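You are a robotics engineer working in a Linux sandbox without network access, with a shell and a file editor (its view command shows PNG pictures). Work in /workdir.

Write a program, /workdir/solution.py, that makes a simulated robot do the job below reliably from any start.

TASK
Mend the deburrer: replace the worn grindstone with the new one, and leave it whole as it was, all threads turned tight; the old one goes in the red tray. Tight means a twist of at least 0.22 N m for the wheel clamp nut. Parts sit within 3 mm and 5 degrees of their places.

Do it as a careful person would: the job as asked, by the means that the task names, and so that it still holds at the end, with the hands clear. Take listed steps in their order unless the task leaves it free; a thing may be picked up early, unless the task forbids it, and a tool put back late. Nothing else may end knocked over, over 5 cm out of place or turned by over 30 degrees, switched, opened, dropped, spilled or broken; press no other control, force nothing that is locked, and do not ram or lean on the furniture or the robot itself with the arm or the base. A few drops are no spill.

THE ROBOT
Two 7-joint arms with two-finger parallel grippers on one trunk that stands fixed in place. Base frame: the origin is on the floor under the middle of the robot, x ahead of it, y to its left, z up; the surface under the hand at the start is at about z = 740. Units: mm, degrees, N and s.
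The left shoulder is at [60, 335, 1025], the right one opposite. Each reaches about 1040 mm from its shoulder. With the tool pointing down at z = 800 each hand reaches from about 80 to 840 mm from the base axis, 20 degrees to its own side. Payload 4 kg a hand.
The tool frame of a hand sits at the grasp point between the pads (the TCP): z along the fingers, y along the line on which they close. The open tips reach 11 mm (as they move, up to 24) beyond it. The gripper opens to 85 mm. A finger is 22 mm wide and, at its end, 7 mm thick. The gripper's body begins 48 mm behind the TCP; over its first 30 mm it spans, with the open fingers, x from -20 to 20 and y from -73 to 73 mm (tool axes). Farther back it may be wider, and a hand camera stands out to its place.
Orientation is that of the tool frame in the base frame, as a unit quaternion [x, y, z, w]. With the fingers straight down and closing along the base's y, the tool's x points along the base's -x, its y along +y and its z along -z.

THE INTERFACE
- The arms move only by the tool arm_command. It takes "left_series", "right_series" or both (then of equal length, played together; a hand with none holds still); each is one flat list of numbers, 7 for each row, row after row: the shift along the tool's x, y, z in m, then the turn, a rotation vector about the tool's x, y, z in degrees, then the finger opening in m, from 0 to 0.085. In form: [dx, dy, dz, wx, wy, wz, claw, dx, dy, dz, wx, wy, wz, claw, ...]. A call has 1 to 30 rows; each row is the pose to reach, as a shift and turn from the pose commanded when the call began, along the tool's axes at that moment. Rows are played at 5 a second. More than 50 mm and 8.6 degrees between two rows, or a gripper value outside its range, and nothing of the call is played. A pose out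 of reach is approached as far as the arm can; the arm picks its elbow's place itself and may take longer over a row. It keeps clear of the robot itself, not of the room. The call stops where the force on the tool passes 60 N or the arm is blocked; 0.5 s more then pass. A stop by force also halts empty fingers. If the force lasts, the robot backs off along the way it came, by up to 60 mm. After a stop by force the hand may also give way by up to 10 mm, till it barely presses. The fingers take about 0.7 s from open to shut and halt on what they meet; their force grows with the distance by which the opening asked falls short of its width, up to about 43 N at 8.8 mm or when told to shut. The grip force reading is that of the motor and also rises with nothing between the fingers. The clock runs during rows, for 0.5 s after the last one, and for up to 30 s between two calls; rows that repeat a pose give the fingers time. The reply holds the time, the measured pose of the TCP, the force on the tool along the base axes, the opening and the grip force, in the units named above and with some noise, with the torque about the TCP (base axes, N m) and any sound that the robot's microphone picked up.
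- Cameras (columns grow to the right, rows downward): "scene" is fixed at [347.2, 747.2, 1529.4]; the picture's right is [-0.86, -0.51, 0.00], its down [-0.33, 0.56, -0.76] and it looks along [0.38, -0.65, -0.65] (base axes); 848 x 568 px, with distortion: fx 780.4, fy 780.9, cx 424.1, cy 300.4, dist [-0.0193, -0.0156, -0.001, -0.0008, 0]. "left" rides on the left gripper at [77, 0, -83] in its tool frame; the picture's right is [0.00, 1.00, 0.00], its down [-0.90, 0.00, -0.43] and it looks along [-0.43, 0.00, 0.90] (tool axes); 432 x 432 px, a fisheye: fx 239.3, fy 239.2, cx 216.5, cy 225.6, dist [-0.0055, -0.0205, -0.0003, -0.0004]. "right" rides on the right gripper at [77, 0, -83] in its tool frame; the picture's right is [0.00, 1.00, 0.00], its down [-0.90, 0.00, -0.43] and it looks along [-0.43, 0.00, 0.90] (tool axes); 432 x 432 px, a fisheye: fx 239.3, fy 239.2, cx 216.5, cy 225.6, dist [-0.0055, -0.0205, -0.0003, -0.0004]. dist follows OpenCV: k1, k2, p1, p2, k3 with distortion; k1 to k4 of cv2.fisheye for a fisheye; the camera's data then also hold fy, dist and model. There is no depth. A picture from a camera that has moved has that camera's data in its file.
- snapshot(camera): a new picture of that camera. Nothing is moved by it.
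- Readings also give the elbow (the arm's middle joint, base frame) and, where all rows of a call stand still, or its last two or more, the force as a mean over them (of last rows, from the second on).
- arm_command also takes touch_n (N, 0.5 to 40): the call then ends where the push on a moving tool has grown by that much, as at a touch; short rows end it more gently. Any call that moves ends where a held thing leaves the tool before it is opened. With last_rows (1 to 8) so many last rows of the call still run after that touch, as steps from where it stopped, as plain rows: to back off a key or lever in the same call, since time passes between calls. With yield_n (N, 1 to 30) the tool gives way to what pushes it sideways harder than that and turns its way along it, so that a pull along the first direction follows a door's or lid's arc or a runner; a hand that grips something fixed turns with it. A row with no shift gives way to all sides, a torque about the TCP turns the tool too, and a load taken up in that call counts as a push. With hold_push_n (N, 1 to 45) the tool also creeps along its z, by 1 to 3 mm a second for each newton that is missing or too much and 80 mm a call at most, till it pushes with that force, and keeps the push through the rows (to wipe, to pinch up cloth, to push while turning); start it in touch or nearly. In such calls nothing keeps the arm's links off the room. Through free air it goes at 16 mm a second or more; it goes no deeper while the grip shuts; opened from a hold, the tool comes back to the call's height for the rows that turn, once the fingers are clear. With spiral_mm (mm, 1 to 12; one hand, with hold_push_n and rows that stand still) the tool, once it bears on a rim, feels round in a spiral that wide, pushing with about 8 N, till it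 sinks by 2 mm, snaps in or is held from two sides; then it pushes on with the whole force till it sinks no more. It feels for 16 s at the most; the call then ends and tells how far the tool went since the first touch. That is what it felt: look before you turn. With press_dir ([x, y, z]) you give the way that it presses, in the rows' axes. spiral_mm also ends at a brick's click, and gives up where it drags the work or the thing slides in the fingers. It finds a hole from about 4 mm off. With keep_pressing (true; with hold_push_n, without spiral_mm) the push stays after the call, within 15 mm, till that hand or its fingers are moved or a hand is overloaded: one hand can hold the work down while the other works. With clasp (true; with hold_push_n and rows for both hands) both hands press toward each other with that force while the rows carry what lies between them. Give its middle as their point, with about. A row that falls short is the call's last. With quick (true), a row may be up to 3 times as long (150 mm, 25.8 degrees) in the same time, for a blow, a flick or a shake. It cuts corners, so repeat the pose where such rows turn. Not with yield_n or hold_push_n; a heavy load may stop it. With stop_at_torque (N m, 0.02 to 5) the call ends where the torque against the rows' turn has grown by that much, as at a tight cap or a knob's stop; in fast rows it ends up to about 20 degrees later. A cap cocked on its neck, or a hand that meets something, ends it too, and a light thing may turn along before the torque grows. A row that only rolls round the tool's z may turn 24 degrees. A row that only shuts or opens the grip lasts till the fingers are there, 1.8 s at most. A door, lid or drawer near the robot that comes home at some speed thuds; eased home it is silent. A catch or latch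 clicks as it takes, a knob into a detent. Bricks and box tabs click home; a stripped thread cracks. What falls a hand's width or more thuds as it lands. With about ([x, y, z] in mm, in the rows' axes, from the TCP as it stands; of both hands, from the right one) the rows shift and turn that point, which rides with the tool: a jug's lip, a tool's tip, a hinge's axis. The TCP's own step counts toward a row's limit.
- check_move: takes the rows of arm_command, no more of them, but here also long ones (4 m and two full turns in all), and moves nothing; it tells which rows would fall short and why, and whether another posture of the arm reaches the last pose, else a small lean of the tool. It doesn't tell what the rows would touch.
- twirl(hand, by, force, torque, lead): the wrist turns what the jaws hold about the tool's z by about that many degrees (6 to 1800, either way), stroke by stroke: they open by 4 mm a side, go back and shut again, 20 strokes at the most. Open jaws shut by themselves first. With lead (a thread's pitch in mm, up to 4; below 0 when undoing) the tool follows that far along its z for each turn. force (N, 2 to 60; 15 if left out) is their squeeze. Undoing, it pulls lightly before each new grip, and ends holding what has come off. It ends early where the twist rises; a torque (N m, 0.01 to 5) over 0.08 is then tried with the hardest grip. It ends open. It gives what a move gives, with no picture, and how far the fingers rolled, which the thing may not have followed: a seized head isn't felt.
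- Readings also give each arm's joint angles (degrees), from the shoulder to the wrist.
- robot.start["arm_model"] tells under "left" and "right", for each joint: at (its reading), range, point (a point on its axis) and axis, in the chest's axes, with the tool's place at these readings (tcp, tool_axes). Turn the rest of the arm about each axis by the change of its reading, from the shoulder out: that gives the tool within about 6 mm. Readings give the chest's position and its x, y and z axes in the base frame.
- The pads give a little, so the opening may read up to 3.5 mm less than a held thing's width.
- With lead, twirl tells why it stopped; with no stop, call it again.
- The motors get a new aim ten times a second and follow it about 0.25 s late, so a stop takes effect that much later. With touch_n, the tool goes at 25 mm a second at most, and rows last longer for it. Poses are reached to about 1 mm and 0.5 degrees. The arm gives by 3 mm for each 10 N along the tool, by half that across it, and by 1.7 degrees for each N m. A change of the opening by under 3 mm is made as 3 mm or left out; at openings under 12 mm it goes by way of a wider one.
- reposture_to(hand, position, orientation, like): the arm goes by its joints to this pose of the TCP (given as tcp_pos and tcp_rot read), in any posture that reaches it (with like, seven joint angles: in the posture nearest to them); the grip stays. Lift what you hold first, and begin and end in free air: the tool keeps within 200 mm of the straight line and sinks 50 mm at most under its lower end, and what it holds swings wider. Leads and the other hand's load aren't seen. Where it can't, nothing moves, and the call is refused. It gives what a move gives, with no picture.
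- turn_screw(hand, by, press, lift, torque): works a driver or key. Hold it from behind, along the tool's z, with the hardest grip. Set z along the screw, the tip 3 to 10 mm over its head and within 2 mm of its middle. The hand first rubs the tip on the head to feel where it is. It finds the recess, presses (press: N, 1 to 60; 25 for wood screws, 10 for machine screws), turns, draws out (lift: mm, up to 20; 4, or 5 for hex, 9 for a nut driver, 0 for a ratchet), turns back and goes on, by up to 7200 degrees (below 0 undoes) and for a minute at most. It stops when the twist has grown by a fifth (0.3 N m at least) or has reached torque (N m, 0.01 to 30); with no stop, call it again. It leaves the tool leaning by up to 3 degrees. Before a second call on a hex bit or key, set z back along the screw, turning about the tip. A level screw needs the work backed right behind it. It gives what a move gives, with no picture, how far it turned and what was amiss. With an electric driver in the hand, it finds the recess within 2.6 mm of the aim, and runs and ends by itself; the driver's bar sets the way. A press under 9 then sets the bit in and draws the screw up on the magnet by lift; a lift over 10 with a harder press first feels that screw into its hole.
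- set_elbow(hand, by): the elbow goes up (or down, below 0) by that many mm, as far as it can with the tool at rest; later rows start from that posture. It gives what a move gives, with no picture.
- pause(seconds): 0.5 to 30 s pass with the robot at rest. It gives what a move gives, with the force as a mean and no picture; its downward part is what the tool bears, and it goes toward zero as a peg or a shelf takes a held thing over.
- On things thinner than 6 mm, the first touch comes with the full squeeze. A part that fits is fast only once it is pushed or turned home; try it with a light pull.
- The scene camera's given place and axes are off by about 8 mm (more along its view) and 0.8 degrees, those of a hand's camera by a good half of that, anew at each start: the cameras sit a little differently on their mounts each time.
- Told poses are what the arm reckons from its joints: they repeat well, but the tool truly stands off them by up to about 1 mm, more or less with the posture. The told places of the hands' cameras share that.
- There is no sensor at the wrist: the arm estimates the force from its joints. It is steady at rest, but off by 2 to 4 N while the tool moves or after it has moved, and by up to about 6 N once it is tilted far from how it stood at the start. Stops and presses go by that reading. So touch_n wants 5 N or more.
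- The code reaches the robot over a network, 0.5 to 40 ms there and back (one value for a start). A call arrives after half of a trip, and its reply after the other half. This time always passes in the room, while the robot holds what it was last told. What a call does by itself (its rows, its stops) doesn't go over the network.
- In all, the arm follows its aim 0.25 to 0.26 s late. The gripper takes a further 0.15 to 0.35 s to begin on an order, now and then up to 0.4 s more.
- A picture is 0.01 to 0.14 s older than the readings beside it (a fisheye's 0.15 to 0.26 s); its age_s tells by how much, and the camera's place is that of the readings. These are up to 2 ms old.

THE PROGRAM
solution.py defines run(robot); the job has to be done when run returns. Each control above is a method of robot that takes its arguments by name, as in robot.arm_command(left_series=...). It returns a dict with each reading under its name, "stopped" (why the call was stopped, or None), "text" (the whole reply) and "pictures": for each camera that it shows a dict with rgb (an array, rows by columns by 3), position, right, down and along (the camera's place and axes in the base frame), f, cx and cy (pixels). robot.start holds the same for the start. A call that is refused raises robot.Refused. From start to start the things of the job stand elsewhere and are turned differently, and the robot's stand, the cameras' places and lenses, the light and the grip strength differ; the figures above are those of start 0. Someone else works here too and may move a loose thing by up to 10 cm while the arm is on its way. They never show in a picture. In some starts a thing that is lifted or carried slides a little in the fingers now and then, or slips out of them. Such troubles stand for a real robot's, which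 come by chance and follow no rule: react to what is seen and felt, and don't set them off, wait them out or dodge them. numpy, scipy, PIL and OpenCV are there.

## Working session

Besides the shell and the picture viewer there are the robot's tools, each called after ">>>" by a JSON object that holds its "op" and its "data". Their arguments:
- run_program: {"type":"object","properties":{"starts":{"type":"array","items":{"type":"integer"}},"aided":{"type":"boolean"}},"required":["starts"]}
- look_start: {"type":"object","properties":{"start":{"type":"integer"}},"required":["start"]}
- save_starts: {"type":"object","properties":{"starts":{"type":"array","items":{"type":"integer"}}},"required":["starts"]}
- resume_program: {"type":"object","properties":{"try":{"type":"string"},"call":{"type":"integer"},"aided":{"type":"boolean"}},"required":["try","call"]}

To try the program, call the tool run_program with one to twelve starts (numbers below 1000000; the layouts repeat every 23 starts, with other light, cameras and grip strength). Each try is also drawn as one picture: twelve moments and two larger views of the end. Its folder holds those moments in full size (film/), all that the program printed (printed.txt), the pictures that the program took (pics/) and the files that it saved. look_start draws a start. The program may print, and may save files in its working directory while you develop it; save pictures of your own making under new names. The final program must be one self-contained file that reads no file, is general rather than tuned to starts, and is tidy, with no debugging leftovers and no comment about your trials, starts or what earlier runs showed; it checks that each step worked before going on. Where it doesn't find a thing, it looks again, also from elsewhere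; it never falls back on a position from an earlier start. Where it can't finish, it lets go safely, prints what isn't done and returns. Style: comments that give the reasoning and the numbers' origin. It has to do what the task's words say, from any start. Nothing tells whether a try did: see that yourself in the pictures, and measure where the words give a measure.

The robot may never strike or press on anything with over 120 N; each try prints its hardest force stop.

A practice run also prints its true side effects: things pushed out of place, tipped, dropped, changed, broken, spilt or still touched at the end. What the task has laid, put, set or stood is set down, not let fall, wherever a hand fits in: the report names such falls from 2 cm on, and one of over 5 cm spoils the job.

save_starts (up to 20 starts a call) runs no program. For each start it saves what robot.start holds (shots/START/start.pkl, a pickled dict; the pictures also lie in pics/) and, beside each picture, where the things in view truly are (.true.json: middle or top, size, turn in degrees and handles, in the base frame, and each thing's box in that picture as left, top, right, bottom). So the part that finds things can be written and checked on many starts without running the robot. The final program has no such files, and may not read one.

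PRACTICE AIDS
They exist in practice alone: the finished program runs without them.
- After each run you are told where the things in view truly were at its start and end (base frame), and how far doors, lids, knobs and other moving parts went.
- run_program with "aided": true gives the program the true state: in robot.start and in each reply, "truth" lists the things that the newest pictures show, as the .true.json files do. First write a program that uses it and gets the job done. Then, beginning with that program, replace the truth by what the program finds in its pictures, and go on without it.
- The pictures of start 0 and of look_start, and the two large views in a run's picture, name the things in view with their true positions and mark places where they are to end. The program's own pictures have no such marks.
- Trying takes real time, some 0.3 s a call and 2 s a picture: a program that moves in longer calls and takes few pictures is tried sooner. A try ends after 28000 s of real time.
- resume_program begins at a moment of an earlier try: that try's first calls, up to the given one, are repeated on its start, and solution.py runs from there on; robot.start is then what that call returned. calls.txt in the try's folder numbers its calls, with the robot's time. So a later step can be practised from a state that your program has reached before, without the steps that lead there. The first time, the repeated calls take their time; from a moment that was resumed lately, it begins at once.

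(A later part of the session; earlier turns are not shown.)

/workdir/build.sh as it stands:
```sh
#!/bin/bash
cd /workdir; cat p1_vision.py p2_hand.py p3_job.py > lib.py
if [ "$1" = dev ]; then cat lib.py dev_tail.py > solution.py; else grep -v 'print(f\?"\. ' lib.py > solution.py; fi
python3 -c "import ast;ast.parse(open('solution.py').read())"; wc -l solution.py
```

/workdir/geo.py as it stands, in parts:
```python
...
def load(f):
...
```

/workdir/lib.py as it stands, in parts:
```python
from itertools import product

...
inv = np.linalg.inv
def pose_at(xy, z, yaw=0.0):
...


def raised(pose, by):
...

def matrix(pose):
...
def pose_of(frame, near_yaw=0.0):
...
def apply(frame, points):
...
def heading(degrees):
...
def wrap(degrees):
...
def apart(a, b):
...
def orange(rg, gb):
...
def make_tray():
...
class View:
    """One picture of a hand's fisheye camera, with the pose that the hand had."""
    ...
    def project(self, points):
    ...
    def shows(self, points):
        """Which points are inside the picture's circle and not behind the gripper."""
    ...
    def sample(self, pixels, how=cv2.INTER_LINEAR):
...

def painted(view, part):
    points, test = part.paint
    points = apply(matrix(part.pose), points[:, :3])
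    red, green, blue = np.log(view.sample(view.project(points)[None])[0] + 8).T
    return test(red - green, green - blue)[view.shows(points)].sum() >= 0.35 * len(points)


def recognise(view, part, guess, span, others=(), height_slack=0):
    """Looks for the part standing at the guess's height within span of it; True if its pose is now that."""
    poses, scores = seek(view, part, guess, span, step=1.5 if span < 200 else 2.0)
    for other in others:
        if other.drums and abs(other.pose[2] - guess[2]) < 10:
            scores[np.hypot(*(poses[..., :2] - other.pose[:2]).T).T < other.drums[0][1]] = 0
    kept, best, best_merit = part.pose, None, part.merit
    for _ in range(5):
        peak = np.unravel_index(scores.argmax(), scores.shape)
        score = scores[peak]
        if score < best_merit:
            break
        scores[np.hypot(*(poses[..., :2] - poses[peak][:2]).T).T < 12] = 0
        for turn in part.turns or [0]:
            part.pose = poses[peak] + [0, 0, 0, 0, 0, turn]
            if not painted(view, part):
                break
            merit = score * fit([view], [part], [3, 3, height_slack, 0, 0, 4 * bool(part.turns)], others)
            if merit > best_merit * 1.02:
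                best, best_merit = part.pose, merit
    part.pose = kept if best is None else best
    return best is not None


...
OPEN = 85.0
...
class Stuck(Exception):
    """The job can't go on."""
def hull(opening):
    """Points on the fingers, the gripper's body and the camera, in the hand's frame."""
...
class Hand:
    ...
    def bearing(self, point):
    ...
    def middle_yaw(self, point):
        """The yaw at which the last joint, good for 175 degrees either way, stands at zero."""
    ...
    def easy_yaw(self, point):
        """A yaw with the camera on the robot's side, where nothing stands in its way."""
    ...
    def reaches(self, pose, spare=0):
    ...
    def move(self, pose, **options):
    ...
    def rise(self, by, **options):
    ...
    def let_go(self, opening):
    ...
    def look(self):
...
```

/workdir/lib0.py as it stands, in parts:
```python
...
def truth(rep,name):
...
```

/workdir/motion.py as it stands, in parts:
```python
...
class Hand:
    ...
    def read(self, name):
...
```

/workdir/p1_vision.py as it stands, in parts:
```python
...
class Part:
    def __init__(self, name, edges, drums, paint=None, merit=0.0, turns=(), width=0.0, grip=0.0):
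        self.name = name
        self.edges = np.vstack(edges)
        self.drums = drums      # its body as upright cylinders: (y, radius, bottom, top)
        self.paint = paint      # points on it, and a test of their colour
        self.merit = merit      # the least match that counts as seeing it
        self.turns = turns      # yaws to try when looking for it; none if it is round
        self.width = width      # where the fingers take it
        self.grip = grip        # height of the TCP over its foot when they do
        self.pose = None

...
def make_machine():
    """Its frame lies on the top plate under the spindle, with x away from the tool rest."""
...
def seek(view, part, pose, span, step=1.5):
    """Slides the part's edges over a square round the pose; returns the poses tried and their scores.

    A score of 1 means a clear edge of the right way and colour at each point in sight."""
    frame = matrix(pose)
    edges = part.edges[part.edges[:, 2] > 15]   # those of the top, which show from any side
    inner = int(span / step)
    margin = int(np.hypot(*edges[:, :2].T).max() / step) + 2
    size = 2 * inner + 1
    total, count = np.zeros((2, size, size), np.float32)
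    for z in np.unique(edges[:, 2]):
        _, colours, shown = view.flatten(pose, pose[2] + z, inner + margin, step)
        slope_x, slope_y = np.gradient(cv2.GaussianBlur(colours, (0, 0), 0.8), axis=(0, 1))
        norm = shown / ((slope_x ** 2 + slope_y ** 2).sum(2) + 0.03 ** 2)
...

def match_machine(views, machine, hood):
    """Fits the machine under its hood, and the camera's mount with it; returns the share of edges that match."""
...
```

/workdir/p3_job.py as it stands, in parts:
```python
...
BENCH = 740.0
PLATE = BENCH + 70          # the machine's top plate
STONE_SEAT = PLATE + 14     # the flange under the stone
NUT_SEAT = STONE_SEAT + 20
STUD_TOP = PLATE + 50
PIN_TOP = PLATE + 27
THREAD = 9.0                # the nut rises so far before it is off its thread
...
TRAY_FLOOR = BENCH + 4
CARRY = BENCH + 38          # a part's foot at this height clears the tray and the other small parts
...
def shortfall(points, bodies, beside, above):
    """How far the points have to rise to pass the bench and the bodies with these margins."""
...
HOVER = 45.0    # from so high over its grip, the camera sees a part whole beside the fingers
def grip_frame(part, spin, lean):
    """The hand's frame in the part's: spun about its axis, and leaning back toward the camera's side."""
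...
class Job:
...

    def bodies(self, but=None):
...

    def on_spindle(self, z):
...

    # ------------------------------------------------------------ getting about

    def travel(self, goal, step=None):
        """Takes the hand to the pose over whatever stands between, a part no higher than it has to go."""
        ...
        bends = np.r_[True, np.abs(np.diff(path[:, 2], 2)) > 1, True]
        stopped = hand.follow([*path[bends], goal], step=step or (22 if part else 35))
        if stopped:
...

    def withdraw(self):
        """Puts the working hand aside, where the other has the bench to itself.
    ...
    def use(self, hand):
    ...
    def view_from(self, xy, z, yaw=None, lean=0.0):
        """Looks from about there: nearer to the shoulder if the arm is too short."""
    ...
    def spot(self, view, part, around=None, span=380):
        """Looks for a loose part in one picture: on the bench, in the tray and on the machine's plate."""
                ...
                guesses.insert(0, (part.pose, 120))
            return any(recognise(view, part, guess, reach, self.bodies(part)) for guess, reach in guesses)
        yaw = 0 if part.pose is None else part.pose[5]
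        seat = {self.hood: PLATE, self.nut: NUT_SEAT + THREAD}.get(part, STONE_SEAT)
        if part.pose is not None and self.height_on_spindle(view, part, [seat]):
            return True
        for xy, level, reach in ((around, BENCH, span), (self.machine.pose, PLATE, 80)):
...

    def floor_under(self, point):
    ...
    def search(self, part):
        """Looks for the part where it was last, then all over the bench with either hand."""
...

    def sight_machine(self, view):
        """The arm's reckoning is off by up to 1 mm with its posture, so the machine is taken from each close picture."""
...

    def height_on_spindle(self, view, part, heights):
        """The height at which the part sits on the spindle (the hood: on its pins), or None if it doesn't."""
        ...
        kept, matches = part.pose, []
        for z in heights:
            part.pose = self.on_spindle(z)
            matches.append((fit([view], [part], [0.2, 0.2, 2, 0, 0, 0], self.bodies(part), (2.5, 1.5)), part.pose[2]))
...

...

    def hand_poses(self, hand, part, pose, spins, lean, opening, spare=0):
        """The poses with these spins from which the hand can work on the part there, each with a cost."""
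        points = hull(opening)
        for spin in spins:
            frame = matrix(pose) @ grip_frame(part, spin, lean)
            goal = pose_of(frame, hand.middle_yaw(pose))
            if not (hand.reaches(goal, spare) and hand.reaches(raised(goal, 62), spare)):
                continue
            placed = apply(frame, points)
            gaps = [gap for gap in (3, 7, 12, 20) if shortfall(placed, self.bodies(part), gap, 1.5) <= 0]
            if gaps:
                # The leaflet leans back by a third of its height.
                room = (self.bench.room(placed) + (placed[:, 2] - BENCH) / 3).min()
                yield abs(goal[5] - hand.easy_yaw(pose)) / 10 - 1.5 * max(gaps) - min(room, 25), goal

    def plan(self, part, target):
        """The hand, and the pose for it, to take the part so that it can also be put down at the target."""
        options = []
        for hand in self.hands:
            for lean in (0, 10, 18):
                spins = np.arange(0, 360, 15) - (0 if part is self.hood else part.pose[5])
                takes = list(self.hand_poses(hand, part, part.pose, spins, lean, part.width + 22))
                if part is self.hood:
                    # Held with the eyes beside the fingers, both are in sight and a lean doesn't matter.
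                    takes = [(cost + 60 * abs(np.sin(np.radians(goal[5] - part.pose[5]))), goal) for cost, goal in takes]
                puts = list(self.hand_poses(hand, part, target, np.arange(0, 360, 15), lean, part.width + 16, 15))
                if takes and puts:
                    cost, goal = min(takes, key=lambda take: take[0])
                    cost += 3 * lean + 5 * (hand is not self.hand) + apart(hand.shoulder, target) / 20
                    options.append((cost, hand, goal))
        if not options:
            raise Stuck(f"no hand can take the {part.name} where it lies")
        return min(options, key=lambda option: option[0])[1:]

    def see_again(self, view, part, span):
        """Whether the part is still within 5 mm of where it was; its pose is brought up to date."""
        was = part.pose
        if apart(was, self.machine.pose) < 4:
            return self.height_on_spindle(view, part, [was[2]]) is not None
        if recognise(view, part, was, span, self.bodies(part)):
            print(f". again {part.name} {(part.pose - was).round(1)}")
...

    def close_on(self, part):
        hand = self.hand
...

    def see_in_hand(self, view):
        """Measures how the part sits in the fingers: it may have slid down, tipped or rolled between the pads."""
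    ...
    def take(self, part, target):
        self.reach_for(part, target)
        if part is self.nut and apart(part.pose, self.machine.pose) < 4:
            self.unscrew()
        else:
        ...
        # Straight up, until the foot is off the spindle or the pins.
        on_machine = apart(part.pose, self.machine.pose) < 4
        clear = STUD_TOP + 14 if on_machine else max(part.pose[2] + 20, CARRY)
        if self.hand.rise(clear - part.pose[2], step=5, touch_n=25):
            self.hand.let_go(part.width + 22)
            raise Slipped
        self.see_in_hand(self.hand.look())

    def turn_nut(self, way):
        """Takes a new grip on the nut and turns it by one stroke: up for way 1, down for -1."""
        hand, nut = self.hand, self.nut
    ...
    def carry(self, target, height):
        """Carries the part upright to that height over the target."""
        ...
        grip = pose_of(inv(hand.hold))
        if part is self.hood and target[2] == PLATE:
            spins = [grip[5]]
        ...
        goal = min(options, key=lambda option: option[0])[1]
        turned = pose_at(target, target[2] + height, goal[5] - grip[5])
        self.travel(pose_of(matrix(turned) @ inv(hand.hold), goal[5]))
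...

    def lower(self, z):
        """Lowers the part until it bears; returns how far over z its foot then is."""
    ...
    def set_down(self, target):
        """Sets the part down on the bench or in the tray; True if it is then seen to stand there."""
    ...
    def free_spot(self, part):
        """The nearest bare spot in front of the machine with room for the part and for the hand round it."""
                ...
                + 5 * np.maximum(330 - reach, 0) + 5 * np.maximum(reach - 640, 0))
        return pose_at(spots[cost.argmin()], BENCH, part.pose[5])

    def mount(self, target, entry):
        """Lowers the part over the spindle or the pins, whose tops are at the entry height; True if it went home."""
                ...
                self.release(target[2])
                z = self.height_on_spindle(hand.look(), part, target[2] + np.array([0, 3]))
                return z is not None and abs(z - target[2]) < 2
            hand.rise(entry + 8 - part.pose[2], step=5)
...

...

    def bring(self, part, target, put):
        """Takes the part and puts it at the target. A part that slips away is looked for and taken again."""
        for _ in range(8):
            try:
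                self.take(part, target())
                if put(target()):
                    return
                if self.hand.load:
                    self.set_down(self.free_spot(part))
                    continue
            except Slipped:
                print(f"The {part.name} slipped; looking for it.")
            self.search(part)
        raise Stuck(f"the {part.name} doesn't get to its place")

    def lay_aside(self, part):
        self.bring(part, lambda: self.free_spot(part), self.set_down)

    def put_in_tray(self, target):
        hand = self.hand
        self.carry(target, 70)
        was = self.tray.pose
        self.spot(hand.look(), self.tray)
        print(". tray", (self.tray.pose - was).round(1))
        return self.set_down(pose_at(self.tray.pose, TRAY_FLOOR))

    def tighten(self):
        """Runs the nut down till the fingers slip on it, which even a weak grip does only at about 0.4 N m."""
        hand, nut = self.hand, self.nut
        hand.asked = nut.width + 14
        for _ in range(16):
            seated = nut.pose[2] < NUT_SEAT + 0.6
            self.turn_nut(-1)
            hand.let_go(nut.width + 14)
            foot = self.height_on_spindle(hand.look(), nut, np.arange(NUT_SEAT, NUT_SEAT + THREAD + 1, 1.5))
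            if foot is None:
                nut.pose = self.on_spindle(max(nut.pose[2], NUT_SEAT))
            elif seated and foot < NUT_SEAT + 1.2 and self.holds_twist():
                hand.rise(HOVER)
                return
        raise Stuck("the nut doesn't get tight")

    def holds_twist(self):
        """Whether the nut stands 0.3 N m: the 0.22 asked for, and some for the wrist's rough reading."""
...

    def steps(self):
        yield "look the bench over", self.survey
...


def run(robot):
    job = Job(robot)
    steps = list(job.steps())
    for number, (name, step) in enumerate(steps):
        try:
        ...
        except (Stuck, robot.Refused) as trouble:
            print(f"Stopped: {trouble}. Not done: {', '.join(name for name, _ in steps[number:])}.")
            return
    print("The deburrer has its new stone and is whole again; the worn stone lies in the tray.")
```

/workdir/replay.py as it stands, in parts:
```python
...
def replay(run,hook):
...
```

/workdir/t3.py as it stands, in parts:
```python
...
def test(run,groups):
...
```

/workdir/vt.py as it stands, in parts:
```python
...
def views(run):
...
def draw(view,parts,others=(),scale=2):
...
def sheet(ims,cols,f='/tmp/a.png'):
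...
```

View /tmp/a.png

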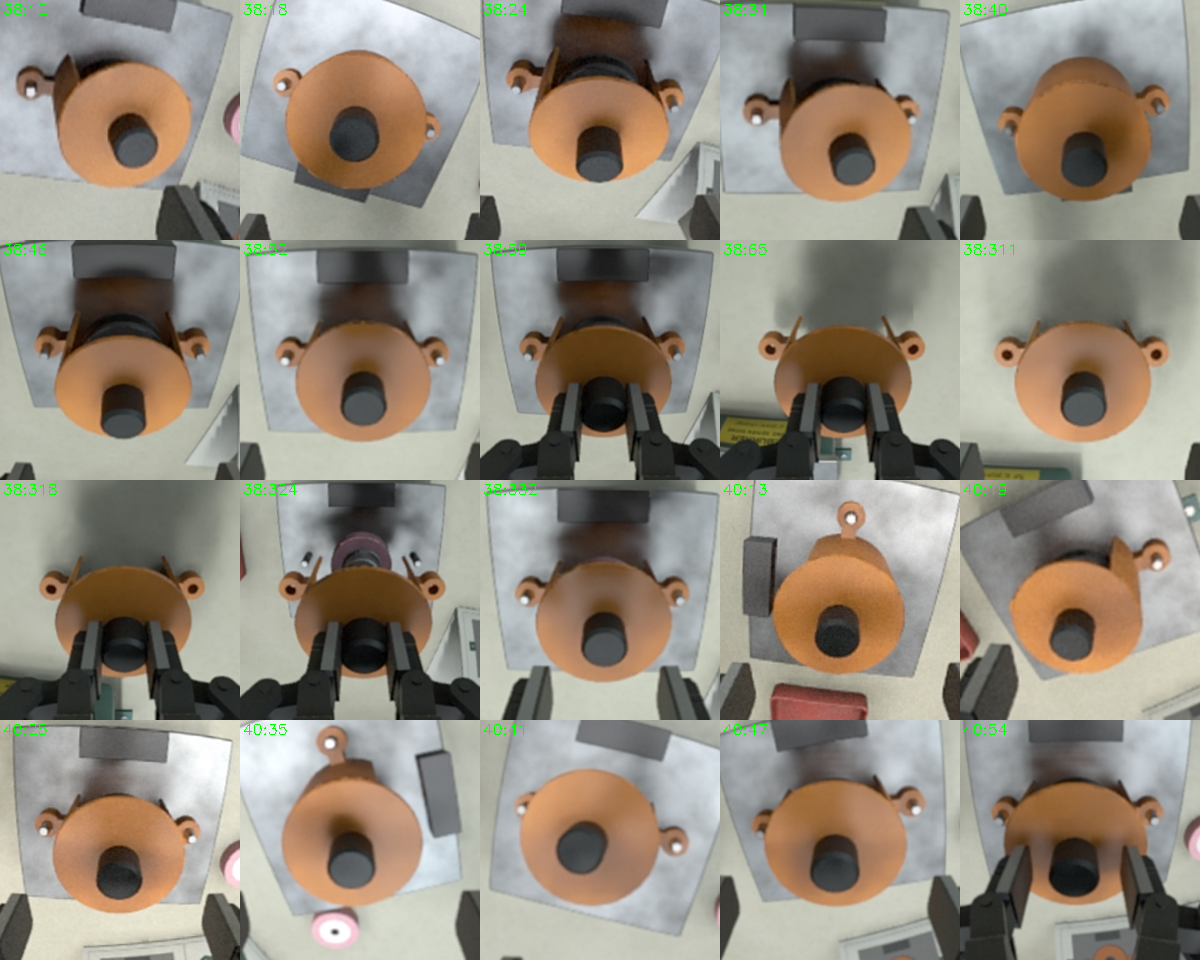

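```bash
cd /workdir && cat > t7.py <<'E'
from vt import *
import glob
res=[]
for run in sorted(glob.glob('runs/01[89]*'))[:12]:
    run=run[5:]
    st,V=views(run)
    for n,c,v,last,T in V:
        if 'wheel hood' not in T: continue
        t=T['wheel hood']; p=np.array(t['centre'],float)
        if t['tilt']>3: continue
        pose=pose_at(p,p[2]-43,t['yaw']+90); F=matrix(pose)
        e=apply(inv(F),v.eye)
        if not (55<np.hypot(*e[:2])<140 and e[2]<260 and abs(e[1])<0.6*abs(e[0])): continue
        a=np.degrees(np.arctan2(0,e[0]))+np.linspace(-20,20,5)
        P=np.vstack([np.c_[38*heading(a),np.full(5,z)] for z in (15,25,35)])
        r,g,b=np.log(v.sample(v.project(apply(F,P))[None])[0]+8).T
        res.append((e[0]>0,p[2]<800,orange(r-g,g-b).mean(),run,n,e.round()))
for back in (0,1):
    for bench in (0,1):
        r=[x for x in res if x[0]==back and x[1]==bench]
        print(back,bench,len(r),np.round(np.percentile([x[2] for x in r],[0,10,50,90,100]),2) if r else '')
print([x[2:] for x in res if not x[0] and x[2]>.3][:10])
E
python3 t7.py
```

```text
0 0 195 [0.   0.   0.   0.73 0.93]
0 1 43 [0.   0.   0.   0.   0.13]
1 0 18 [0.   0.43 1.   1.   1.  ]
1 1 41 [0.   0.07 0.73 1.   1.  ]
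[(np.float64(0.5333333333333333), '018_start38', 22, array([-107.,  -19.,  177.])), (np.float64(0.8), '018_start38', 44, array([-100.,    0.,  177.])), (np.float64(0.8666666666666667), '018_start38', 47, array([-97.,   2., 182.])), (np.float64(0.8666666666666667), '018_start38', 50, array([-97.,   2., 192.])), (np.float64(0.8666666666666667), '018_start38', 54, array([-95.,   4., 192.])), (np.float64(0.9333333333333333), '018_start38', 60, array([-95.,   5., 194.])), (np.float64(0.9333333333333333), '018_start38', 63, array([-95.,   5., 195.])), (np.float64(0.9333333333333333), '018_start38', 67, array([-94.,   6., 195.])), (np.float64(0.8666666666666667), '018_start38', 73, array([-94.,   6., 194.])), (np.float64(0.8666666666666667), '018_start38', 76, array([-94.,   6., 194.]))]
```

```bash
cd /workdir && cat >> t7.py <<'E'
bad=[x for x in res if x[0] and x[2]<.6]
print([(round(x[2],2),x[3][-2:],x[4],x[5].tolist()) for x in bad])
ims=[]
for x in bad[::2][:8]:
    v=[v for n,c,v,last,T in views(x[3])[1] if n==x[4]][0]
    ims.append(cv2.resize((255*(v.lens['rgb']/255)**.7).astype(np.uint8)[:,:,::-1],(320,320)))
sheet(ims,4)
E
python3 t7.py | tail -1
```

```text
[(np.float64(0.13), '34', 147, [104.0, -40.0, 223.0]), (np.float64(0.0), '34', 151, [103.0, -40.0, 178.0]), (np.float64(0.0), '34', 154, [104.0, -41.0, 179.0]), (np.float64(0.33), '34', 157, [104.0, -41.0, 229.0]), (np.float64(0.4), '39', 159, [114.0, -64.0, 193.0]), (np.float64(0.4), '39', 162, [113.0, -64.0, 193.0]), (np.float64(0.33), '40', 16, [79.0, 15.0, 214.0]), (np.float64(0.33), '40', 179, [114.0, -66.0, 193.0]), (np.float64(0.33), '40', 182, [114.0, -66.0, 193.0]), (np.float64(0.47), '42', 16, [81.0, 16.0, 212.0]), (np.float64(0.4), '42', 158, [113.0, -65.0, 193.0]), (np.float64(0.33), '42', 161, [112.0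, -66.0, 192.0]), (np.float64(0.33), '46', 154, [116.0, -66.0, 193.0]), (np.float64(0.33), '46', 157, [116.0, -66.0, 193.0]), (np.float64(0.0), '47', 16, [73.0, 18.0, 213.0]), (np.float64(0.4), '50', 152, [113.0, -64.0, 193.0]), (np.float64(0.47), '50', 156, [113.0, -67.0, 194.0]), (np.float64(0.2), '50', 174, [133.0, 11.0, 155.0]), (np.float64(0.0), '50', 178, [131.0, 14.0, 109.0]), (np.float64(0.0), '50', 181, [131.0, 14.0, 109.0]), (np.float64(0.07), '50', 184, [131.0, 14.0, 147.0])]
```

View /tmp/a.png

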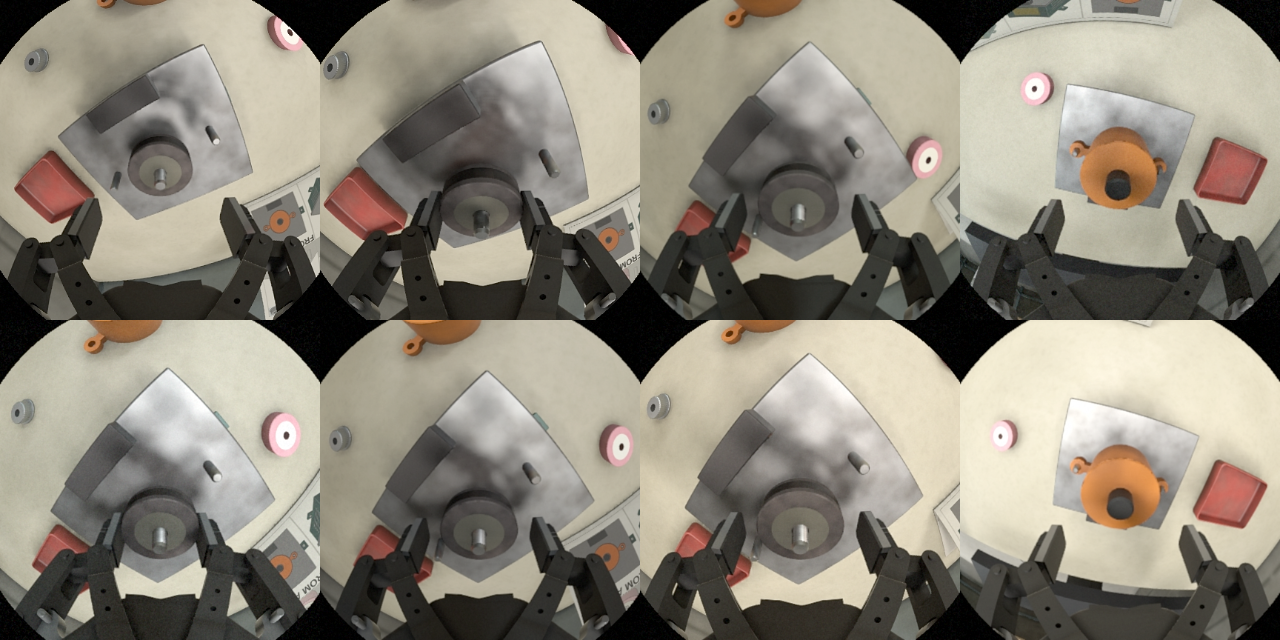

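```bash
cd /workdir && python3 - <<'E'
p=open('p1_vision.py').read()
old=p[p.index("def painted(view, part):"):p.index("def recognise(")]
new='''def coloured(view, pose, points, test):
    """The share of a part's points that are in the picture and pass the colour test."""
    points = apply(matrix(pose), points[:, :3])
    red, green, blue = np.log(view.sample(view.project(points)[None])[0] + 8).T
    return (test(red - green, green - blue) & view.shows(points)).mean()


def painted(view, part):
    return coloured(view, part.pose, *part.paint) >= 0.35


def find_window(view, hood):
    """The hood fits its pins both ways round; its window has to be on its -x side, toward the tool rest."""
    side = np.sign(apply(inv(matrix(hood.pose)), view.eye)[0])
    wall = np.array([(*(38 * side * heading(angle)), z) for angle in range(-20, 21, 10) for z in (15, 25, 35)])
    if (coloured(view, hood.pose, wall, orange) > 0.4) != (side > 0):
        hood.pose = hood.pose + [0, 0, 0, 0, 0, 180]
        return False
    return True


'''
p=p.replace(old,new)
open('p1_vision.py','w').write(p)

p=open('p3_job.py').read()
def rep(a,b,cnt=1):
    global p
    assert p.count(a)==cnt,(a,p.count(a))
    p=p.replace(a,b)
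def between(a,b,new):
    global p
    i=p.index(a); j=p.index(b,i); p=p[:i]+new+p[j:]

rep('''    # ------------------------------------------------------------ getting about
''','''    def mounted(self, pose):
        return apart(pose, self.machine.pose) < 4

    def seats(self, part):
        """The heights at which the part can sit on the spindle."""
        if part is self.nut:
            return np.arange(NUT_SEAT, NUT_SEAT + THREAD + 1, 1.5)
        return [PLATE if part is self.hood else STONE_SEAT]

    # ------------------------------------------------------------ getting about
''')
rep("def travel(self, goal, step=None):","def travel(self, goal):")
rep("step=step or (22 if part else 35))","step=22 if part else 35)")
rep('''        seat = {self.hood: PLATE, self.nut: NUT_SEAT + THREAD}.get(part, STONE_SEAT)
        if part.pose is not None and self.height_on_spindle(view, part, [seat]):
''','''        if part.pose is not None and self.height_on_spindle(view, part):
''')
rep('''    def height_on_spindle(self, view, part, heights):''','''    def height_on_spindle(self, view, part):''')
rep("        for z in heights:\n","        for z in self.seats(part):\n")
rep('''    def sight_machine(self, view):''','''    def keep_track(self, view):
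        """Follows the loose things on the bench, which someone may have moved by up to 100 mm."""
        for part in self.bodies(self.hand.load):
            was = part.pose
            if was[2] < BENCH + 10 and view.shows(apply(matrix(was), part.paint[0][:, :3])).all():
                if recognise(view, part, was, 20, self.bodies(part)):
                    if apart(was, part.pose) < 5:
                        part.pose = was
                else:
                    recognise(view, part, was, 120, self.bodies(part))
                if part.pose is not was:
                    print(f". tracked {part.name} {(part.pose - was).round(1)}")

    def sight_machine(self, view):''')
between("    def hand_poses(","    def close_on(",'''    def hand_poses(self, hand, part, pose, spins, lean, opening, spare=0):
        """For each spin with which the hand can work on the part there: a cost, and the hand's pose."""
        points, options = hull(opening), {}
        for spin in spins:
            frame = matrix(pose) @ grip_frame(part, spin, lean)
            goal = pose_of(frame, hand.middle_yaw(pose))
            if not (hand.reaches(goal, spare) and hand.reaches(raised(goal, 62), spare)):
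                continue
            placed = apply(frame, points)
            gaps = [gap for gap in (3, 7, 12, 20) if shortfall(placed, self.bodies(part), gap, 1.5) <= 0]
            if gaps:
                # The leaflet leans back by a third of its height.
                room = (self.bench.room(placed) + (placed[:, 2] - BENCH) / 3).min()
                options[spin] = abs(goal[5] - hand.easy_yaw(pose)) / 10 - 1.5 * max(gaps) - min(room, 25), goal
        return options

    def plan(self, part, target, failed):
        """The hand, and the pose for it, to take the part: if it can be, so that it can be put at the target."""
        options = []
        for hand, lean in product(self.hands, (0, 10, 18)):
            spins = np.arange(0, 360, 15) - (0 if part is self.hood else part.pose[5])
            puts = self.hand_poses(hand, part, target, spins, lean, part.width + 16, 15)
            for spin, (cost, goal) in self.hand_poses(hand, part, part.pose, spins, lean, part.width + 22).items():
                if part is self.hood:
                    # Held with the eyes beside the fingers, both are in sight and a lean doesn't matter.
                    cost += 60 * abs(np.sin(np.radians(spin))) + 100 * (spin not in puts)
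                cost += 100 * (not puts) + 3 * lean + 5 * (hand is not self.hand) + apart(hand.shoulder, target) / 20
                cost += 40 * sum(hand is other and abs(goal[5] - yaw) < 25 for other, yaw in failed)
                options.append((cost, hand, goal))
        if not options:
            raise Stuck(f"no hand can take the {part.name} where it lies")
        return min(options, key=lambda option: option[0])[1:]

    def see_again(self, view, part, span):
        """Whether the part is still within 5 mm of where it was, or None if it isn't seen; updates its pose."""
        was = part.pose
        if self.mounted(was):
            return self.height_on_spindle(view, part) and True
        if recognise(view, part, was, span, self.bodies(part)):
            print(f". again {part.name} {(part.pose - was).round(1)}")
            return apart(was, part.pose) < 5 and abs(was[5] - part.pose[5]) < 8
        return None

    def reach_for(self, part, target):
        """Brings the open fingers round the part. It may be moved meanwhile, so each stage begins with a look."""
        failed = []
        for _ in range(10):
            hand, goal = self.plan(part, target(), failed)
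            self.use(hand)
            grip = inv(matrix(part.pose)) @ matrix(goal)
            hand.asked = OPEN
            self.travel(raised(goal, HOVER))
            view = hand.look()
            seen = self.see_again(view, part, 120)
            self.keep_track(view)
            if seen is None:
                self.search(part)
            if not seen:
                continue
            hand.asked = part.width + 22
            goal = pose_of(matrix(part.pose) @ grip, goal[5])
            hand.move(raised(goal, HOVER - 10), rest=3)
            if hand.move(goal, step=5, touch_n=15) or np.linalg.norm((goal - hand.pose)[:3]) > 3:
                failed.append((hand, goal[5]))
            else:
                view = hand.look()
                if self.see_again(view, part, 20) and (part is not self.hood or self.mounted(part.pose) or find_window(view, part)):
                    goal = pose_of(matrix(part.pose) @ grip, goal[5])
                    if apart(goal, hand.pose) > 0.8:
                        hand.move(goal)
                    return
            hand.rise(HOVER)
        raise Stuck(f"the hand doesn't get round the {part.name}")

''')
rep('''        if part is self.nut and apart(part.pose, self.machine.pose) < 4:
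''','''        if part is self.nut and self.mounted(part.pose):
''')
rep('''        on_machine = apart(part.pose, self.machine.pose) < 4
        clear = STUD_TOP + 14 if on_machine else max(part.pose[2] + 20, CARRY)
''','''        clear = STUD_TOP + 14 if self.mounted(part.pose) else max(part.pose[2] + 20, CARRY)
''')
rep('''            self.hand.let_go(part.width + 22)
            raise Slipped
        self.see_in_hand(self.hand.look())
''','''            self.hand.let_go(part.width + 22)
            raise Slipped
        view = self.hand.look()
        self.see_in_hand(view)
        self.keep_track(view)
''')
between("        if part is self.hood and target[2] == PLATE:","        turned = pose_at(target",'''        spins = [grip[5]] if part is self.hood and self.mounted(target) else np.arange(0, 360, 15)
        lean = -(heading(grip[5] + 90) @ grip[3:5])
        options = []
        for cost, goal in self.hand_poses(hand, part, target, spins, lean, part.width + 16).values():
            # The hood is kept facing as it belongs, so that one grip brings it back.
            turn = wrap(goal[5] - grip[5] - target[5]) if part is self.hood else (goal[5] - hand.pose[5]) / 3
            options.append((cost + abs(turn) / 3, goal))
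        if not options:
            return False
        goal = min(options, key=lambda option: option[0])[1]
''')
rep("return pose_at(spots[cost.argmin()], BENCH, part.pose[5])","return pose_at(spots[cost.argmin()], BENCH, self.machine.pose[5])")
rep('''                z = self.height_on_spindle(hand.look(), part, target[2] + np.array([0, 3]))
''','''                z = self.height_on_spindle(hand.look(), part)
''')
between("    def bring(self","    def holds_twist(",'''    def bring(self, part, target, put):
        """Takes the part and puts it at the target. A part that slips away is looked for and taken again."""
        # The way is looked over first, since parts are carried low.
        middle = (part.pose[:2] + target()[:2]) / 2
        self.use(self.plan(part, target(), [])[0])
        self.keep_track(self.view_from(middle - 40 * heading(self.hand.bearing(middle)), BENCH + 250))
        for _ in range(8):
            try:
                self.take(part, target)
                if put(target()):
                    return
                if self.hand.load and self.set_down(self.free_spot(part)):
                    continue
            except Slipped:
                print(f"The {part.name} slipped; looking for it.")
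            if self.hand.load:
                break
            self.search(part)
        raise Stuck(f"the {part.name} doesn't get to its place")

    def lay_aside(self, part):
        self.bring(part, lambda: self.free_spot(part), self.set_down)

    def put_on(self, part, z, entry):
        self.bring(part, lambda: self.on_spindle(z), lambda target: self.mount(target, entry))

    def in_tray(self, view):
        """Whether the picture shows the worn stone standing in the tray."""
        self.spot(view, self.tray)
        return self.see_again(view, self.worn, 30) is not None and self.floor_under(self.worn.pose) == TRAY_FLOOR

    def discard(self):
        def put(target):
            if not self.carry(target, 70):
                return False
            was = self.tray.pose
            self.spot(self.hand.look(), self.tray)
            print(". tray", (self.tray.pose - was).round(1))
            return self.set_down(pose_at(self.tray.pose, TRAY_FLOOR)) and self.in_tray(self.view_from(self.tray.pose, BENCH + 170))

        self.bring(self.worn, lambda: pose_at(self.tray.pose, TRAY_FLOOR), put)

    def fit_nut(self):
        """A nut that doesn't run down or get tight is taken off and started anew."""
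        for _ in range(3):
            self.put_on(self.nut, NUT_SEAT + THREAD, STUD_TOP)
            tight = self.tighten()
            self.hand.rise(HOVER)
            if tight:
                return
            self.search(self.nut)
        raise Stuck("the nut doesn't get tight")

    def tighten(self):
        """Runs the nut down till the fingers slip on it, which even a weak grip does only at about 0.4 N m."""
        hand, nut = self.hand, self.nut
        hand.asked = nut.width + 14
        for _ in range(14):
            seated = nut.pose[2] < NUT_SEAT + 0.6
            try:
                self.turn_nut(-1)
            except Slipped:
                print("The nut slipped; looking for it.")
                seated = None
            hand.let_go(nut.width + 14)
            foot = self.height_on_spindle(hand.look(), nut)
            if foot is None:
                if seated is None:
                    return False
                nut.pose = self.on_spindle(max(nut.pose[2], NUT_SEAT))
            elif seated and foot < NUT_SEAT + 1.2 and self.holds_twist():
                return True
        return False

''')
between("    def steps(self):","def run(robot):",'''    def finish(self):
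        """Takes the hands clear; the right one waits beside the tray and sees whether the stone is still in it."""
        for _ in range(3):
            self.withdraw()
            self.hand = self.hands[0]
            if self.in_tray(self.hand.look()):
                return
            self.search(self.tray)
            self.search(self.worn)
            if self.floor_under(self.worn.pose) != TRAY_FLOOR:
                self.discard()
            self.withdraw()
            return

    def give_up(self):
        """Sets down whatever is held, on a free spot or else where it is, and takes the hand clear."""
        hand = self.hand
        with suppress(Slipped, Stuck, hand.robot.Refused):
            if hand.load:
                self.set_down(self.free_spot(hand.load))
        with suppress(Slipped, Stuck, hand.robot.Refused):
            if hand.load:
                self.lower(BENCH)
        hand.let_go(OPEN)
        hand.rise(max(BENCH + 260 - hand.pose[2], 0))

    def steps(self):
        return [("look the bench over", self.survey),
                ("take the hood off", lambda: self.lay_aside(self.hood)),
                ("take the nut off", lambda: self.lay_aside(self.nut)),
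                ("put the worn stone in the tray", self.discard),
                ("fit the new stone", lambda: self.put_on(self.new, STONE_SEAT, STUD_TOP)),
                ("put the nut on and tighten it", self.fit_nut),
                ("put the hood back", lambda: self.put_on(self.hood, PLATE, PIN_TOP)),
                ("check the tray and take the hands clear", self.finish)]


''')
rep("    steps = list(job.steps())\n","    steps = job.steps()\n")
rep('''            print(f"Stopped: {trouble}. Not done: {', '.join(name for name, _ in steps[number:])}.")
''','''            print(f"Stopped: {trouble}. Not done: {', '.join(name for name, _ in steps[number:])}.")
            job.give_up()
''')
between("    def finish(self):","    def give_up(",'''    def finish(self):
        """Takes the hands clear. The right one waits beside the tray and sees whether the stone is still in it."""
        self.withdraw()
        self.hand = self.hands[0]
        if not self.in_tray(self.hand.look()):
            print(". not seen in tray")
            self.search(self.tray)
            self.search(self.worn)
            if self.floor_under(self.worn.pose) != TRAY_FLOOR:
                self.discard()
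            self.withdraw()

''')
open('p3_job.py','w').write(p)
p=open('p1_vision.py').read()
p=p.replace("from itertools import product","from contextlib import suppress\nfrom itertools import product")
open('p1_vision.py','w').write(p)
E
./build.sh dev; python3 -m pyflakes lib.py 2>/dev/null | head
```

```text
1232 solution.py
```

>>> {"op": "run_program", "data": {"starts": [52,53,54,55,56,57], "aided": true}}

```text
start 52: the program ran to its end; ended at 647 s after 384 calls; force stops 0; side effects: none; picture: runs/020_start52/film.png
truly, at the start (base frame, mm): grindstone middle [478.0, 274.0, 750.0], turned -11.0 degrees; wheel hood middle [555.0, 10.0, 853.0], turned -90.0 degrees; worn grindstone middle [555.0, 10.0, 834.0], turned -90.0 degrees; red tray top [550.0, -230.0, 744.0], turned -90.0 degrees; red tray middle [550.0, -230.0, 755.0], turned -90.0 degrees
truly, at the end (base frame, mm): grindstone middle [555.0, 10.0, 834.0], turned 3.0 degrees; wheel hood middle [555.0, 10.0, 853.0], turned -90.0 degrees; worn grindstone middle [550.0, -230.0, 754.0], turned -75.0 degrees; red tray top [550.0, -230.0, 744.0], turned -90.0 degrees; red tray middle [550.0, -230.0, 755.0], turned -90.0 degrees; deburrer leaflet middle [788.0, 285.0, 873.0], turned -103.0 degrees
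202 The new stone slipped; looking for it.
350 The hood slipped; looking for it.
384 The deburrer has its new stone and is whole again; the worn stone lies in the tray.

start 53: the program ran to its end; ended at 639 s after 367 calls; force stops 0; side effects: none; picture: runs/020_start53/film.png
truly, at the start (base frame, mm): grindstone middle [770.0, 212.0, 750.0], turned -175.0 degrees; wheel hood middle [655.0, 10.0, 853.0], turned -90.0 degrees; worn grindstone middle [655.0, 10.0, 834.0], turned -90.0 degrees; red tray top [650.0, -230.0, 744.0], turned -90.0 degrees
truly, at the end (base frame, mm): grindstone middle [655.0, 10.0, 834.0], turned -149.0 degrees; wheel hood middle [656.0, 10.0, 853.0], turned -90.0 degrees; worn grindstone middle [649.0, -230.0, 754.0], turned -75.0 degrees; red tray top [650.0, -230.0, 744.0], turned -90.0 degrees; red tray middle [650.0, -230.0, 755.0], turned -90.0 degrees
200 The new stone slipped; looking for it.
367 The deburrer has its new stone and is whole again; the worn stone lies in the tray.

start 54: the program ran to its end; ended at 627 s after 352 calls; force stops 0; side effects: none; picture: runs/020_start54/film.png
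truly, at the start (base frame, mm): grindstone middle [695.0, 130.0, 750.0], turned -73.0 degrees; wheel hood middle [655.0, -40.0, 853.0], turned -90.0 degrees; wheel clamp nut middle [655.0, -40.0, 854.0], turned -90.0 degrees; worn grindstone middle [655.0, -40.0, 834.0], turned -90.0 degrees; red tray top [650.0, -280.0, 744.0], turned -90.0 degrees; red tray middle [650.0, -280.0, 755.0], turned -90.0 degrees
truly, at the end (base frame, mm): grindstone middle [655.0, -40.0, 834.0], turned -148.0 degrees; wheel hood middle [656.0, -41.0, 853.0], turned -90.0 degrees; wheel clamp nut middle [655.0, -40.0, 854.0], turned 160.0 degrees; worn grindstone middle [649.0, -280.0, 754.0], turned -75.0 degrees; red tray top [650.0, -280.0, 744.0], turned -90.0 degrees; red tray middle [650.0, -280.0, 755.0], turned -90.0 degrees
352 The deburrer has its new stone and is whole again; the worn stone lies in the tray.

start 55: the program ran to its end; ended at 633 s after 356 calls; force stops 0; side effects: none; picture: runs/020_start55/film.png
truly, at the start (base frame, mm): grindstone middle [751.0, 137.0, 750.0], turned 33.0 degrees; wheel hood middle [655.0, -40.0, 853.0], turned -90.0 degrees; wheel clamp nut middle [655.0, -40.0, 854.0], turned -90.0 degrees; worn grindstone middle [655.0, -40.0, 834.0], turned -90.0 degrees; red tray top [650.0, -280.0, 744.0], turned -90.0 degrees
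truly, at the end (base frame, mm): grindstone middle [655.0, -40.0, 834.0], turned 69.0 degrees; wheel hood middle [656.0, -40.0, 853.0], turned -90.0 degrees; wheel clamp nut middle [655.0, -40.0, 854.0], turned 161.0 degrees; worn grindstone middle [650.0, -281.0, 754.0], turned -75.0 degrees; red tray top [650.0, -280.0, 744.0], turned -90.0 degrees; red tray middle [650.0, -280.0, 755.0], turned -90.0 degrees
356 The deburrer has its new stone and is whole again; the worn stone lies in the tray.

start 56: the program ran to its end; ended at 619 s after 356 calls; force stops 0; side effects: none; picture: runs/020_start56/film.png
truly, at the start (base frame, mm): grindstone middle [596.0, 270.0, 750.0], turned -12.0 degrees; wheel hood middle [655.0, 10.0, 853.0], turned -90.0 degrees; wheel clamp nut middle [655.0, 10.0, 854.0], turned -90.0 degrees; worn grindstone middle [655.0, 10.0, 834.0], turned -90.0 degrees; red tray top [650.0, -230.0, 744.0], turned -90.0 degrees; red tray middle [650.0, -230.0, 755.0], turned -90.0 degrees
truly, at the end (base frame, mm): grindstone middle [655.0, 10.0, 834.0], turned 18.0 degrees; wheel hood middle [655.0, 9.0, 853.0], turned -90.0 degrees; worn grindstone middle [650.0, -232.0, 754.0], turned -75.0 degrees; red tray top [650.0, -230.0, 744.0], turned -90.0 degrees; red tray middle [650.0, -230.0, 755.0], turned -90.0 degrees
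356 The deburrer has its new stone and is whole again; the worn stone lies in the tray.

start 57: the program ran to its end; ended at 641 s after 364 calls; force stops 0; side effects: none; picture: runs/020_start57/film.png
truly, at the start (base frame, mm): grindstone middle [599.0, 287.0, 750.0], turned 16.0 degrees; wheel hood middle [655.0, 60.0, 853.0], turned -90.0 degrees; wheel clamp nut middle [655.0, 60.0, 854.0], turned -90.0 degrees; worn grindstone middle [655.0, 60.0, 834.0], turned -90.0 degrees; red tray top [650.0, -180.0, 744.0], turned -90.0 degrees; red tray middle [650.0, -180.0, 755.0], turned -90.0 degrees
truly, at the end (base frame, mm): grindstone middle [655.0, 59.0, 834.0], turned 46.0 degrees; wheel hood middle [656.0, 60.0, 853.0], turned -90.0 degrees; wheel clamp nut middle [655.0, 60.0, 854.0], turned 177.0 degrees; worn grindstone middle [648.0, -180.0, 754.0], turned -90.0 degrees; red tray top [650.0, -180.0, 744.0], turned -90.0 degrees; red tray middle [650.0, -180.0, 755.0], turned -90.0 degrees
364 The deburrer has its new stone and is whole again; the worn stone lies in the tray.
```

```bash
cd /workdir; python3 ev.py 020 | cut -c1-140; cat sm.py; python3 sm.py 020 'tracked|tray |not seen|spiral' 300
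```

```text
020_start52
   384
   202 STOP stopped in row 9 (left hand): the held thing left the tool; the commanded pose is now the measured one
   350 STOP stopped in row 8 (left hand): the held thing left the tool; the commanded pose is now the measured one
   The new stone slipped; looking for it.
   The hood slipped; looking for it.
020_start53
   367
   200 STOP stopped in row 8 (left hand): the held thing left the tool; the commanded pose is now the measured one
   The new stone slipped; looking for it.
020_start54
   352
020_start55
   356
   193 MOVED grindstone [751.0, 137.0, 750.0](seen 192)->[766.0, 183.0, 750.0] tilt 0 yaw 33.0->36.0
   194 MOVED grindstone [766.0, 183.0, 750.0](seen 193)->[780.0, 230.0, 750.0] tilt 0 yaw 36.0->39.0
020_start56
   356
020_start57
   364
import sys,glob,re
for d in sorted(glob.glob(f'runs/{sys.argv[1]}*')):
    print(d[5:],';'.join(re.sub(r'\s+',' ',l[5:].strip()) for l in open(d+'/log.txt') if re.match(r'>> \. ('+sys.argv[2]+')',l))[:int(sys.argv[3]) if len(sys.argv)>3 else 400])
020_start52 tracked tray [-8.9 14.2 0. 0. 0. 0.3];tracked tray [ 8.3 -5.2 0. 0. 0. -0.2];tracked tray [ -0.7 -18. 0. 0. 0. 0.2];tracked tray [-1.6 5. 0. 0. 0. 0.3];tray [ 1.3 -1.6 0. 0. 0. -0.4];tracked tray [-1.4 24.7 0. 0. 0. 2. ];spiral new stone -0.1
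020_start53 tracked tray [-6.1 12.9 0. 0. 0. -0.1];tracked tray [ 8.1 -3.9 0. 0. 0. -0.3];tracked tray [ -0. -18.1 0. 0. 0. 0.1];tray [1.5 2.8 0. 0. 0. 0.2];tracked tray [ 0.2 21.7 0. 0. 0. -0.8]
020_start54 tracked tray [-4.8 4.9 0. 0. 0. -0.3];tracked tray [ 7.9 -1.1 0. 0. 0. -0.1];tracked tray [-8.6 -0.7 0. 0. 0. -0.1];tracked tray [ 8.5 -15.4 0. 0. 0. 0.1];tracked tray [-2. 4.9 0. 0. 0. 0.1];tray [ 1.3 -2. 0. 0. 0. 0. ];tracked tray [-0.2 21.9 0. 0. 0. -0.4]
020_start55 tracked tray [-3.8 5.8 0. 0. 0. -0.1];tracked tray [ 7. -0.4 0. 0. 0. -0.2];tracked tray [-7.2 -0.1 0. 0. 0. 0.2];tracked tray [ 7.1 1.9 0. 0. 0. -0.4];tracked tray [ -1.5 -13.4 0. 0. 0. 0.4];tray [ 2.7 -3. 0. 0. 0. -0.1];tracked tray [-0.1 21.6 0. 0. 0. -0.3]
020_start56 tracked tray [-4.1 13.5 0. 0. 0. 0.5];tracked tray [ 8. -5.1 0. 0. 0. -0.3];tracked tray [ -2.6 -12. 0. 0. 0. -0. ];tray [ 2.4 -4.7 0. 0. 0. -0. ];tracked tray [-8.2 22.2 0. 0. 0. -0. ];tracked tray [-15.2 17.5 0. 0. 0. -0.1]
020_start57 tracked tray [-8.9 18.5 0. 0. 0. -0.2];tracked tray [ 9. -3.1 0. 0. 0. -0.2];tracked tray [ -0.6 -17.7 0. 0. 0. 0.2];tray [-0.3 3.1 0. 0. 0. 0.1];tracked tray [-3. 21.8 0. 0. 0. 0.7]
```

```bash
cd /workdir && cat > t8.py <<'E'
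from vt import *
import glob,pickle,replay
# collect calibrated views with truth
out=[]
for run in sorted(glob.glob('runs/020*')):
    def hook(m,r):
        o=m.Job.keep_track
        def k(self,view):
            out.append((run[5:],r.n,view.lens,view.hand,view.opening,view.mount,{n:dict(t) for n,t in r.truth.items()},self.machine.pose.copy()))
            return o(self,view)
        m.Job.keep_track=k
    replay.replay(run[5:],hook)
pickle.dump(out,open('track_020.pkl','wb')); print(len(out))
E
time python3 t8.py; python3 - <<'E'
from vt import *
D=pickle.load(open('track_020.pkl','rb')); ims=[]
for run,n,lens,hand,op,mount,T,mp in D:
    v=View(lens,pose_of(hand),op,mount); tr=make_tray(); tr.pose=pose_at(T['red tray']['centre'],740,0)
    if v.shows(apply(matrix(tr.pose),tr.edges[:,:3])).mean()>.8 and len(ims)<60:
        im=draw(v,[tr],scale=3); q=v.project(tr.pose[None,:3]+[0,0,15])[0]*3
        ims.append(cv2.getRectSubPix(im,(400,400),tuple(q.astype(float))))
print(len(ims)); sheet(ims[:12:2],3)
E
```

```text
113
38
real	1m33.888s
user	1m43.839s
sys	0m1.327s
```

View /tmp/a.png

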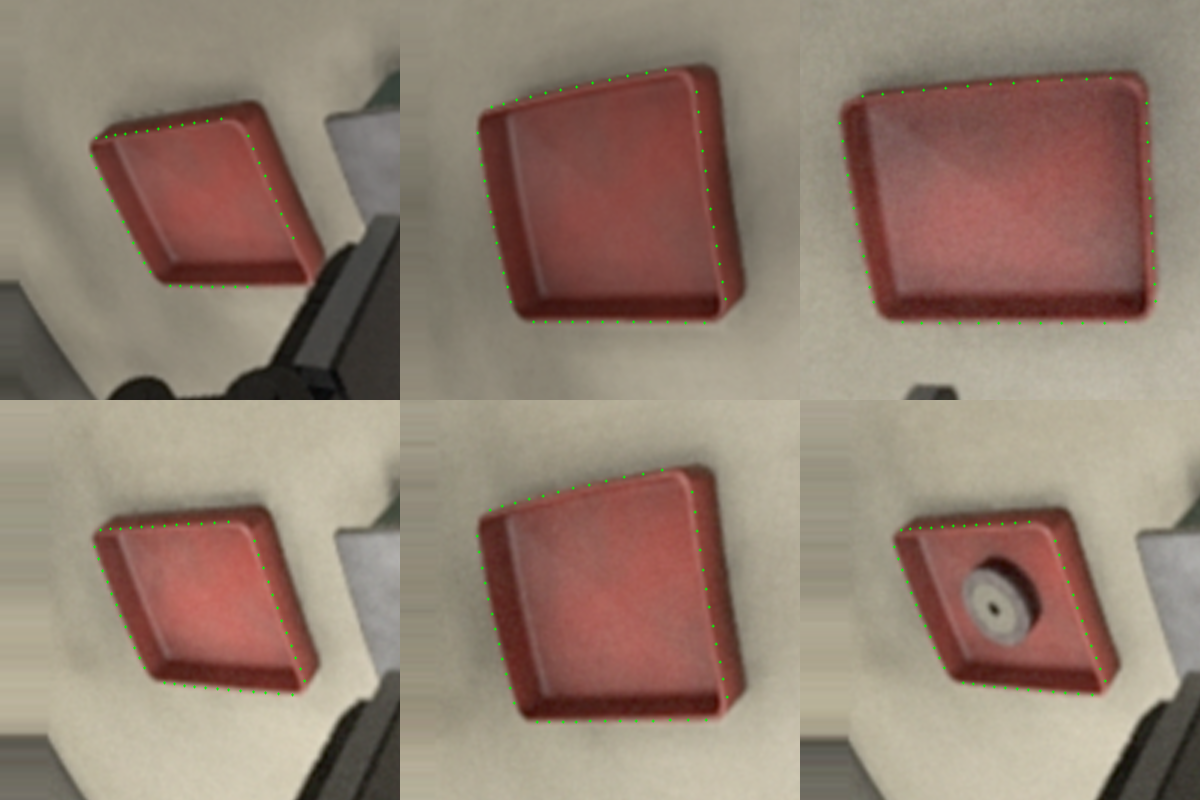

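```bash
cd /workdir && python3 - <<'E'
p=open('p1_vision.py').read()
def rep(a,b,cnt=1):
    global p
    assert p.count(a)==cnt,(a,p.count(a))
    p=p.replace(a,b)
rep('''    edges = part.edges[part.edges[:, 2] > 15]   # those of the top, which show from any side
''','''    edges = part.edges[part.tops]
''')
rep('''        self.drums = drums  ''','''        self.tops = self.edges[:, 2] > 15   # the edges that show from any side
        self.drums = drums  ''')
rep('''def match_machine(''','''def recognise_tray(view, tray, guess, span, others):
    """The tray's outline is its rim, but its foot on the sides that face the eye."""
    eye = apply(inv(matrix(guess)), view.eye)
    tray.edges[:, 2] = np.where(((eye - tray.edges[:, :3]) * tray.edges[:, 3:6]).sum(1) > 0, 1, 29)
    return recognise(view, tray, guess, span, others)


def match_machine(''')
open('p1_vision.py','w').write(p)
p=open('p3_job.py').read()
rep("any(recognise(view, part, guess, reach, self.bodies(part)) for guess, reach in guesses)","any(recognise_tray(view, part, guess, reach, self.bodies(part)) for guess, reach in guesses)")
rep('''                if recognise(view, part, was, 20, self.bodies(part)):
                    if apart(was, part.pose) < 5:
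                        part.pose = was
                else:
                    recognise(view, part, was, 120, self.bodies(part))
''','''                find = recognise_tray if part is self.tray else recognise
                if not find(view, part, was, 20, self.bodies(part)):
                    find(view, part, was, 120, self.bodies(part))
                if apart(was, part.pose) < 5:
                    part.pose = was
''')
open('p3_job.py','w').write(p)
E
python3 - <<'E'
from vt import *
D=pickle.load(open('track_020.pkl','rb')); E=[]
for run,n,lens,hand,op,mount,T,mp in D:
    v=View(lens,pose_of(hand),op,mount); tr=make_tray(); true=pose_at(T['red tray']['centre'],740,0); m=make_machine(); m.pose=mp
    if v.shows(apply(matrix(true),tr.paint[0][:,:3])).all():
        ok=recognise_tray(v,tr,true+[30,-40,0,0,0,0],120,[m]); E.append((tr.pose-true)[[0,1,5]].round(1) if ok else np.full(3,np.nan))
E=np.array(E); print(len(E),np.isnan(E[:,0]).sum(),np.nanmax(np.abs(E),0),np.nanmean(E,0),np.nanstd(E,0))
E
./build.sh dev
```

```text
46 0 [3.1 3.1 0.5] [ 0.69130435 -1.86086957 -0.07826087] [1.21383798 0.65821837 0.19550719]
1240 solution.py
```

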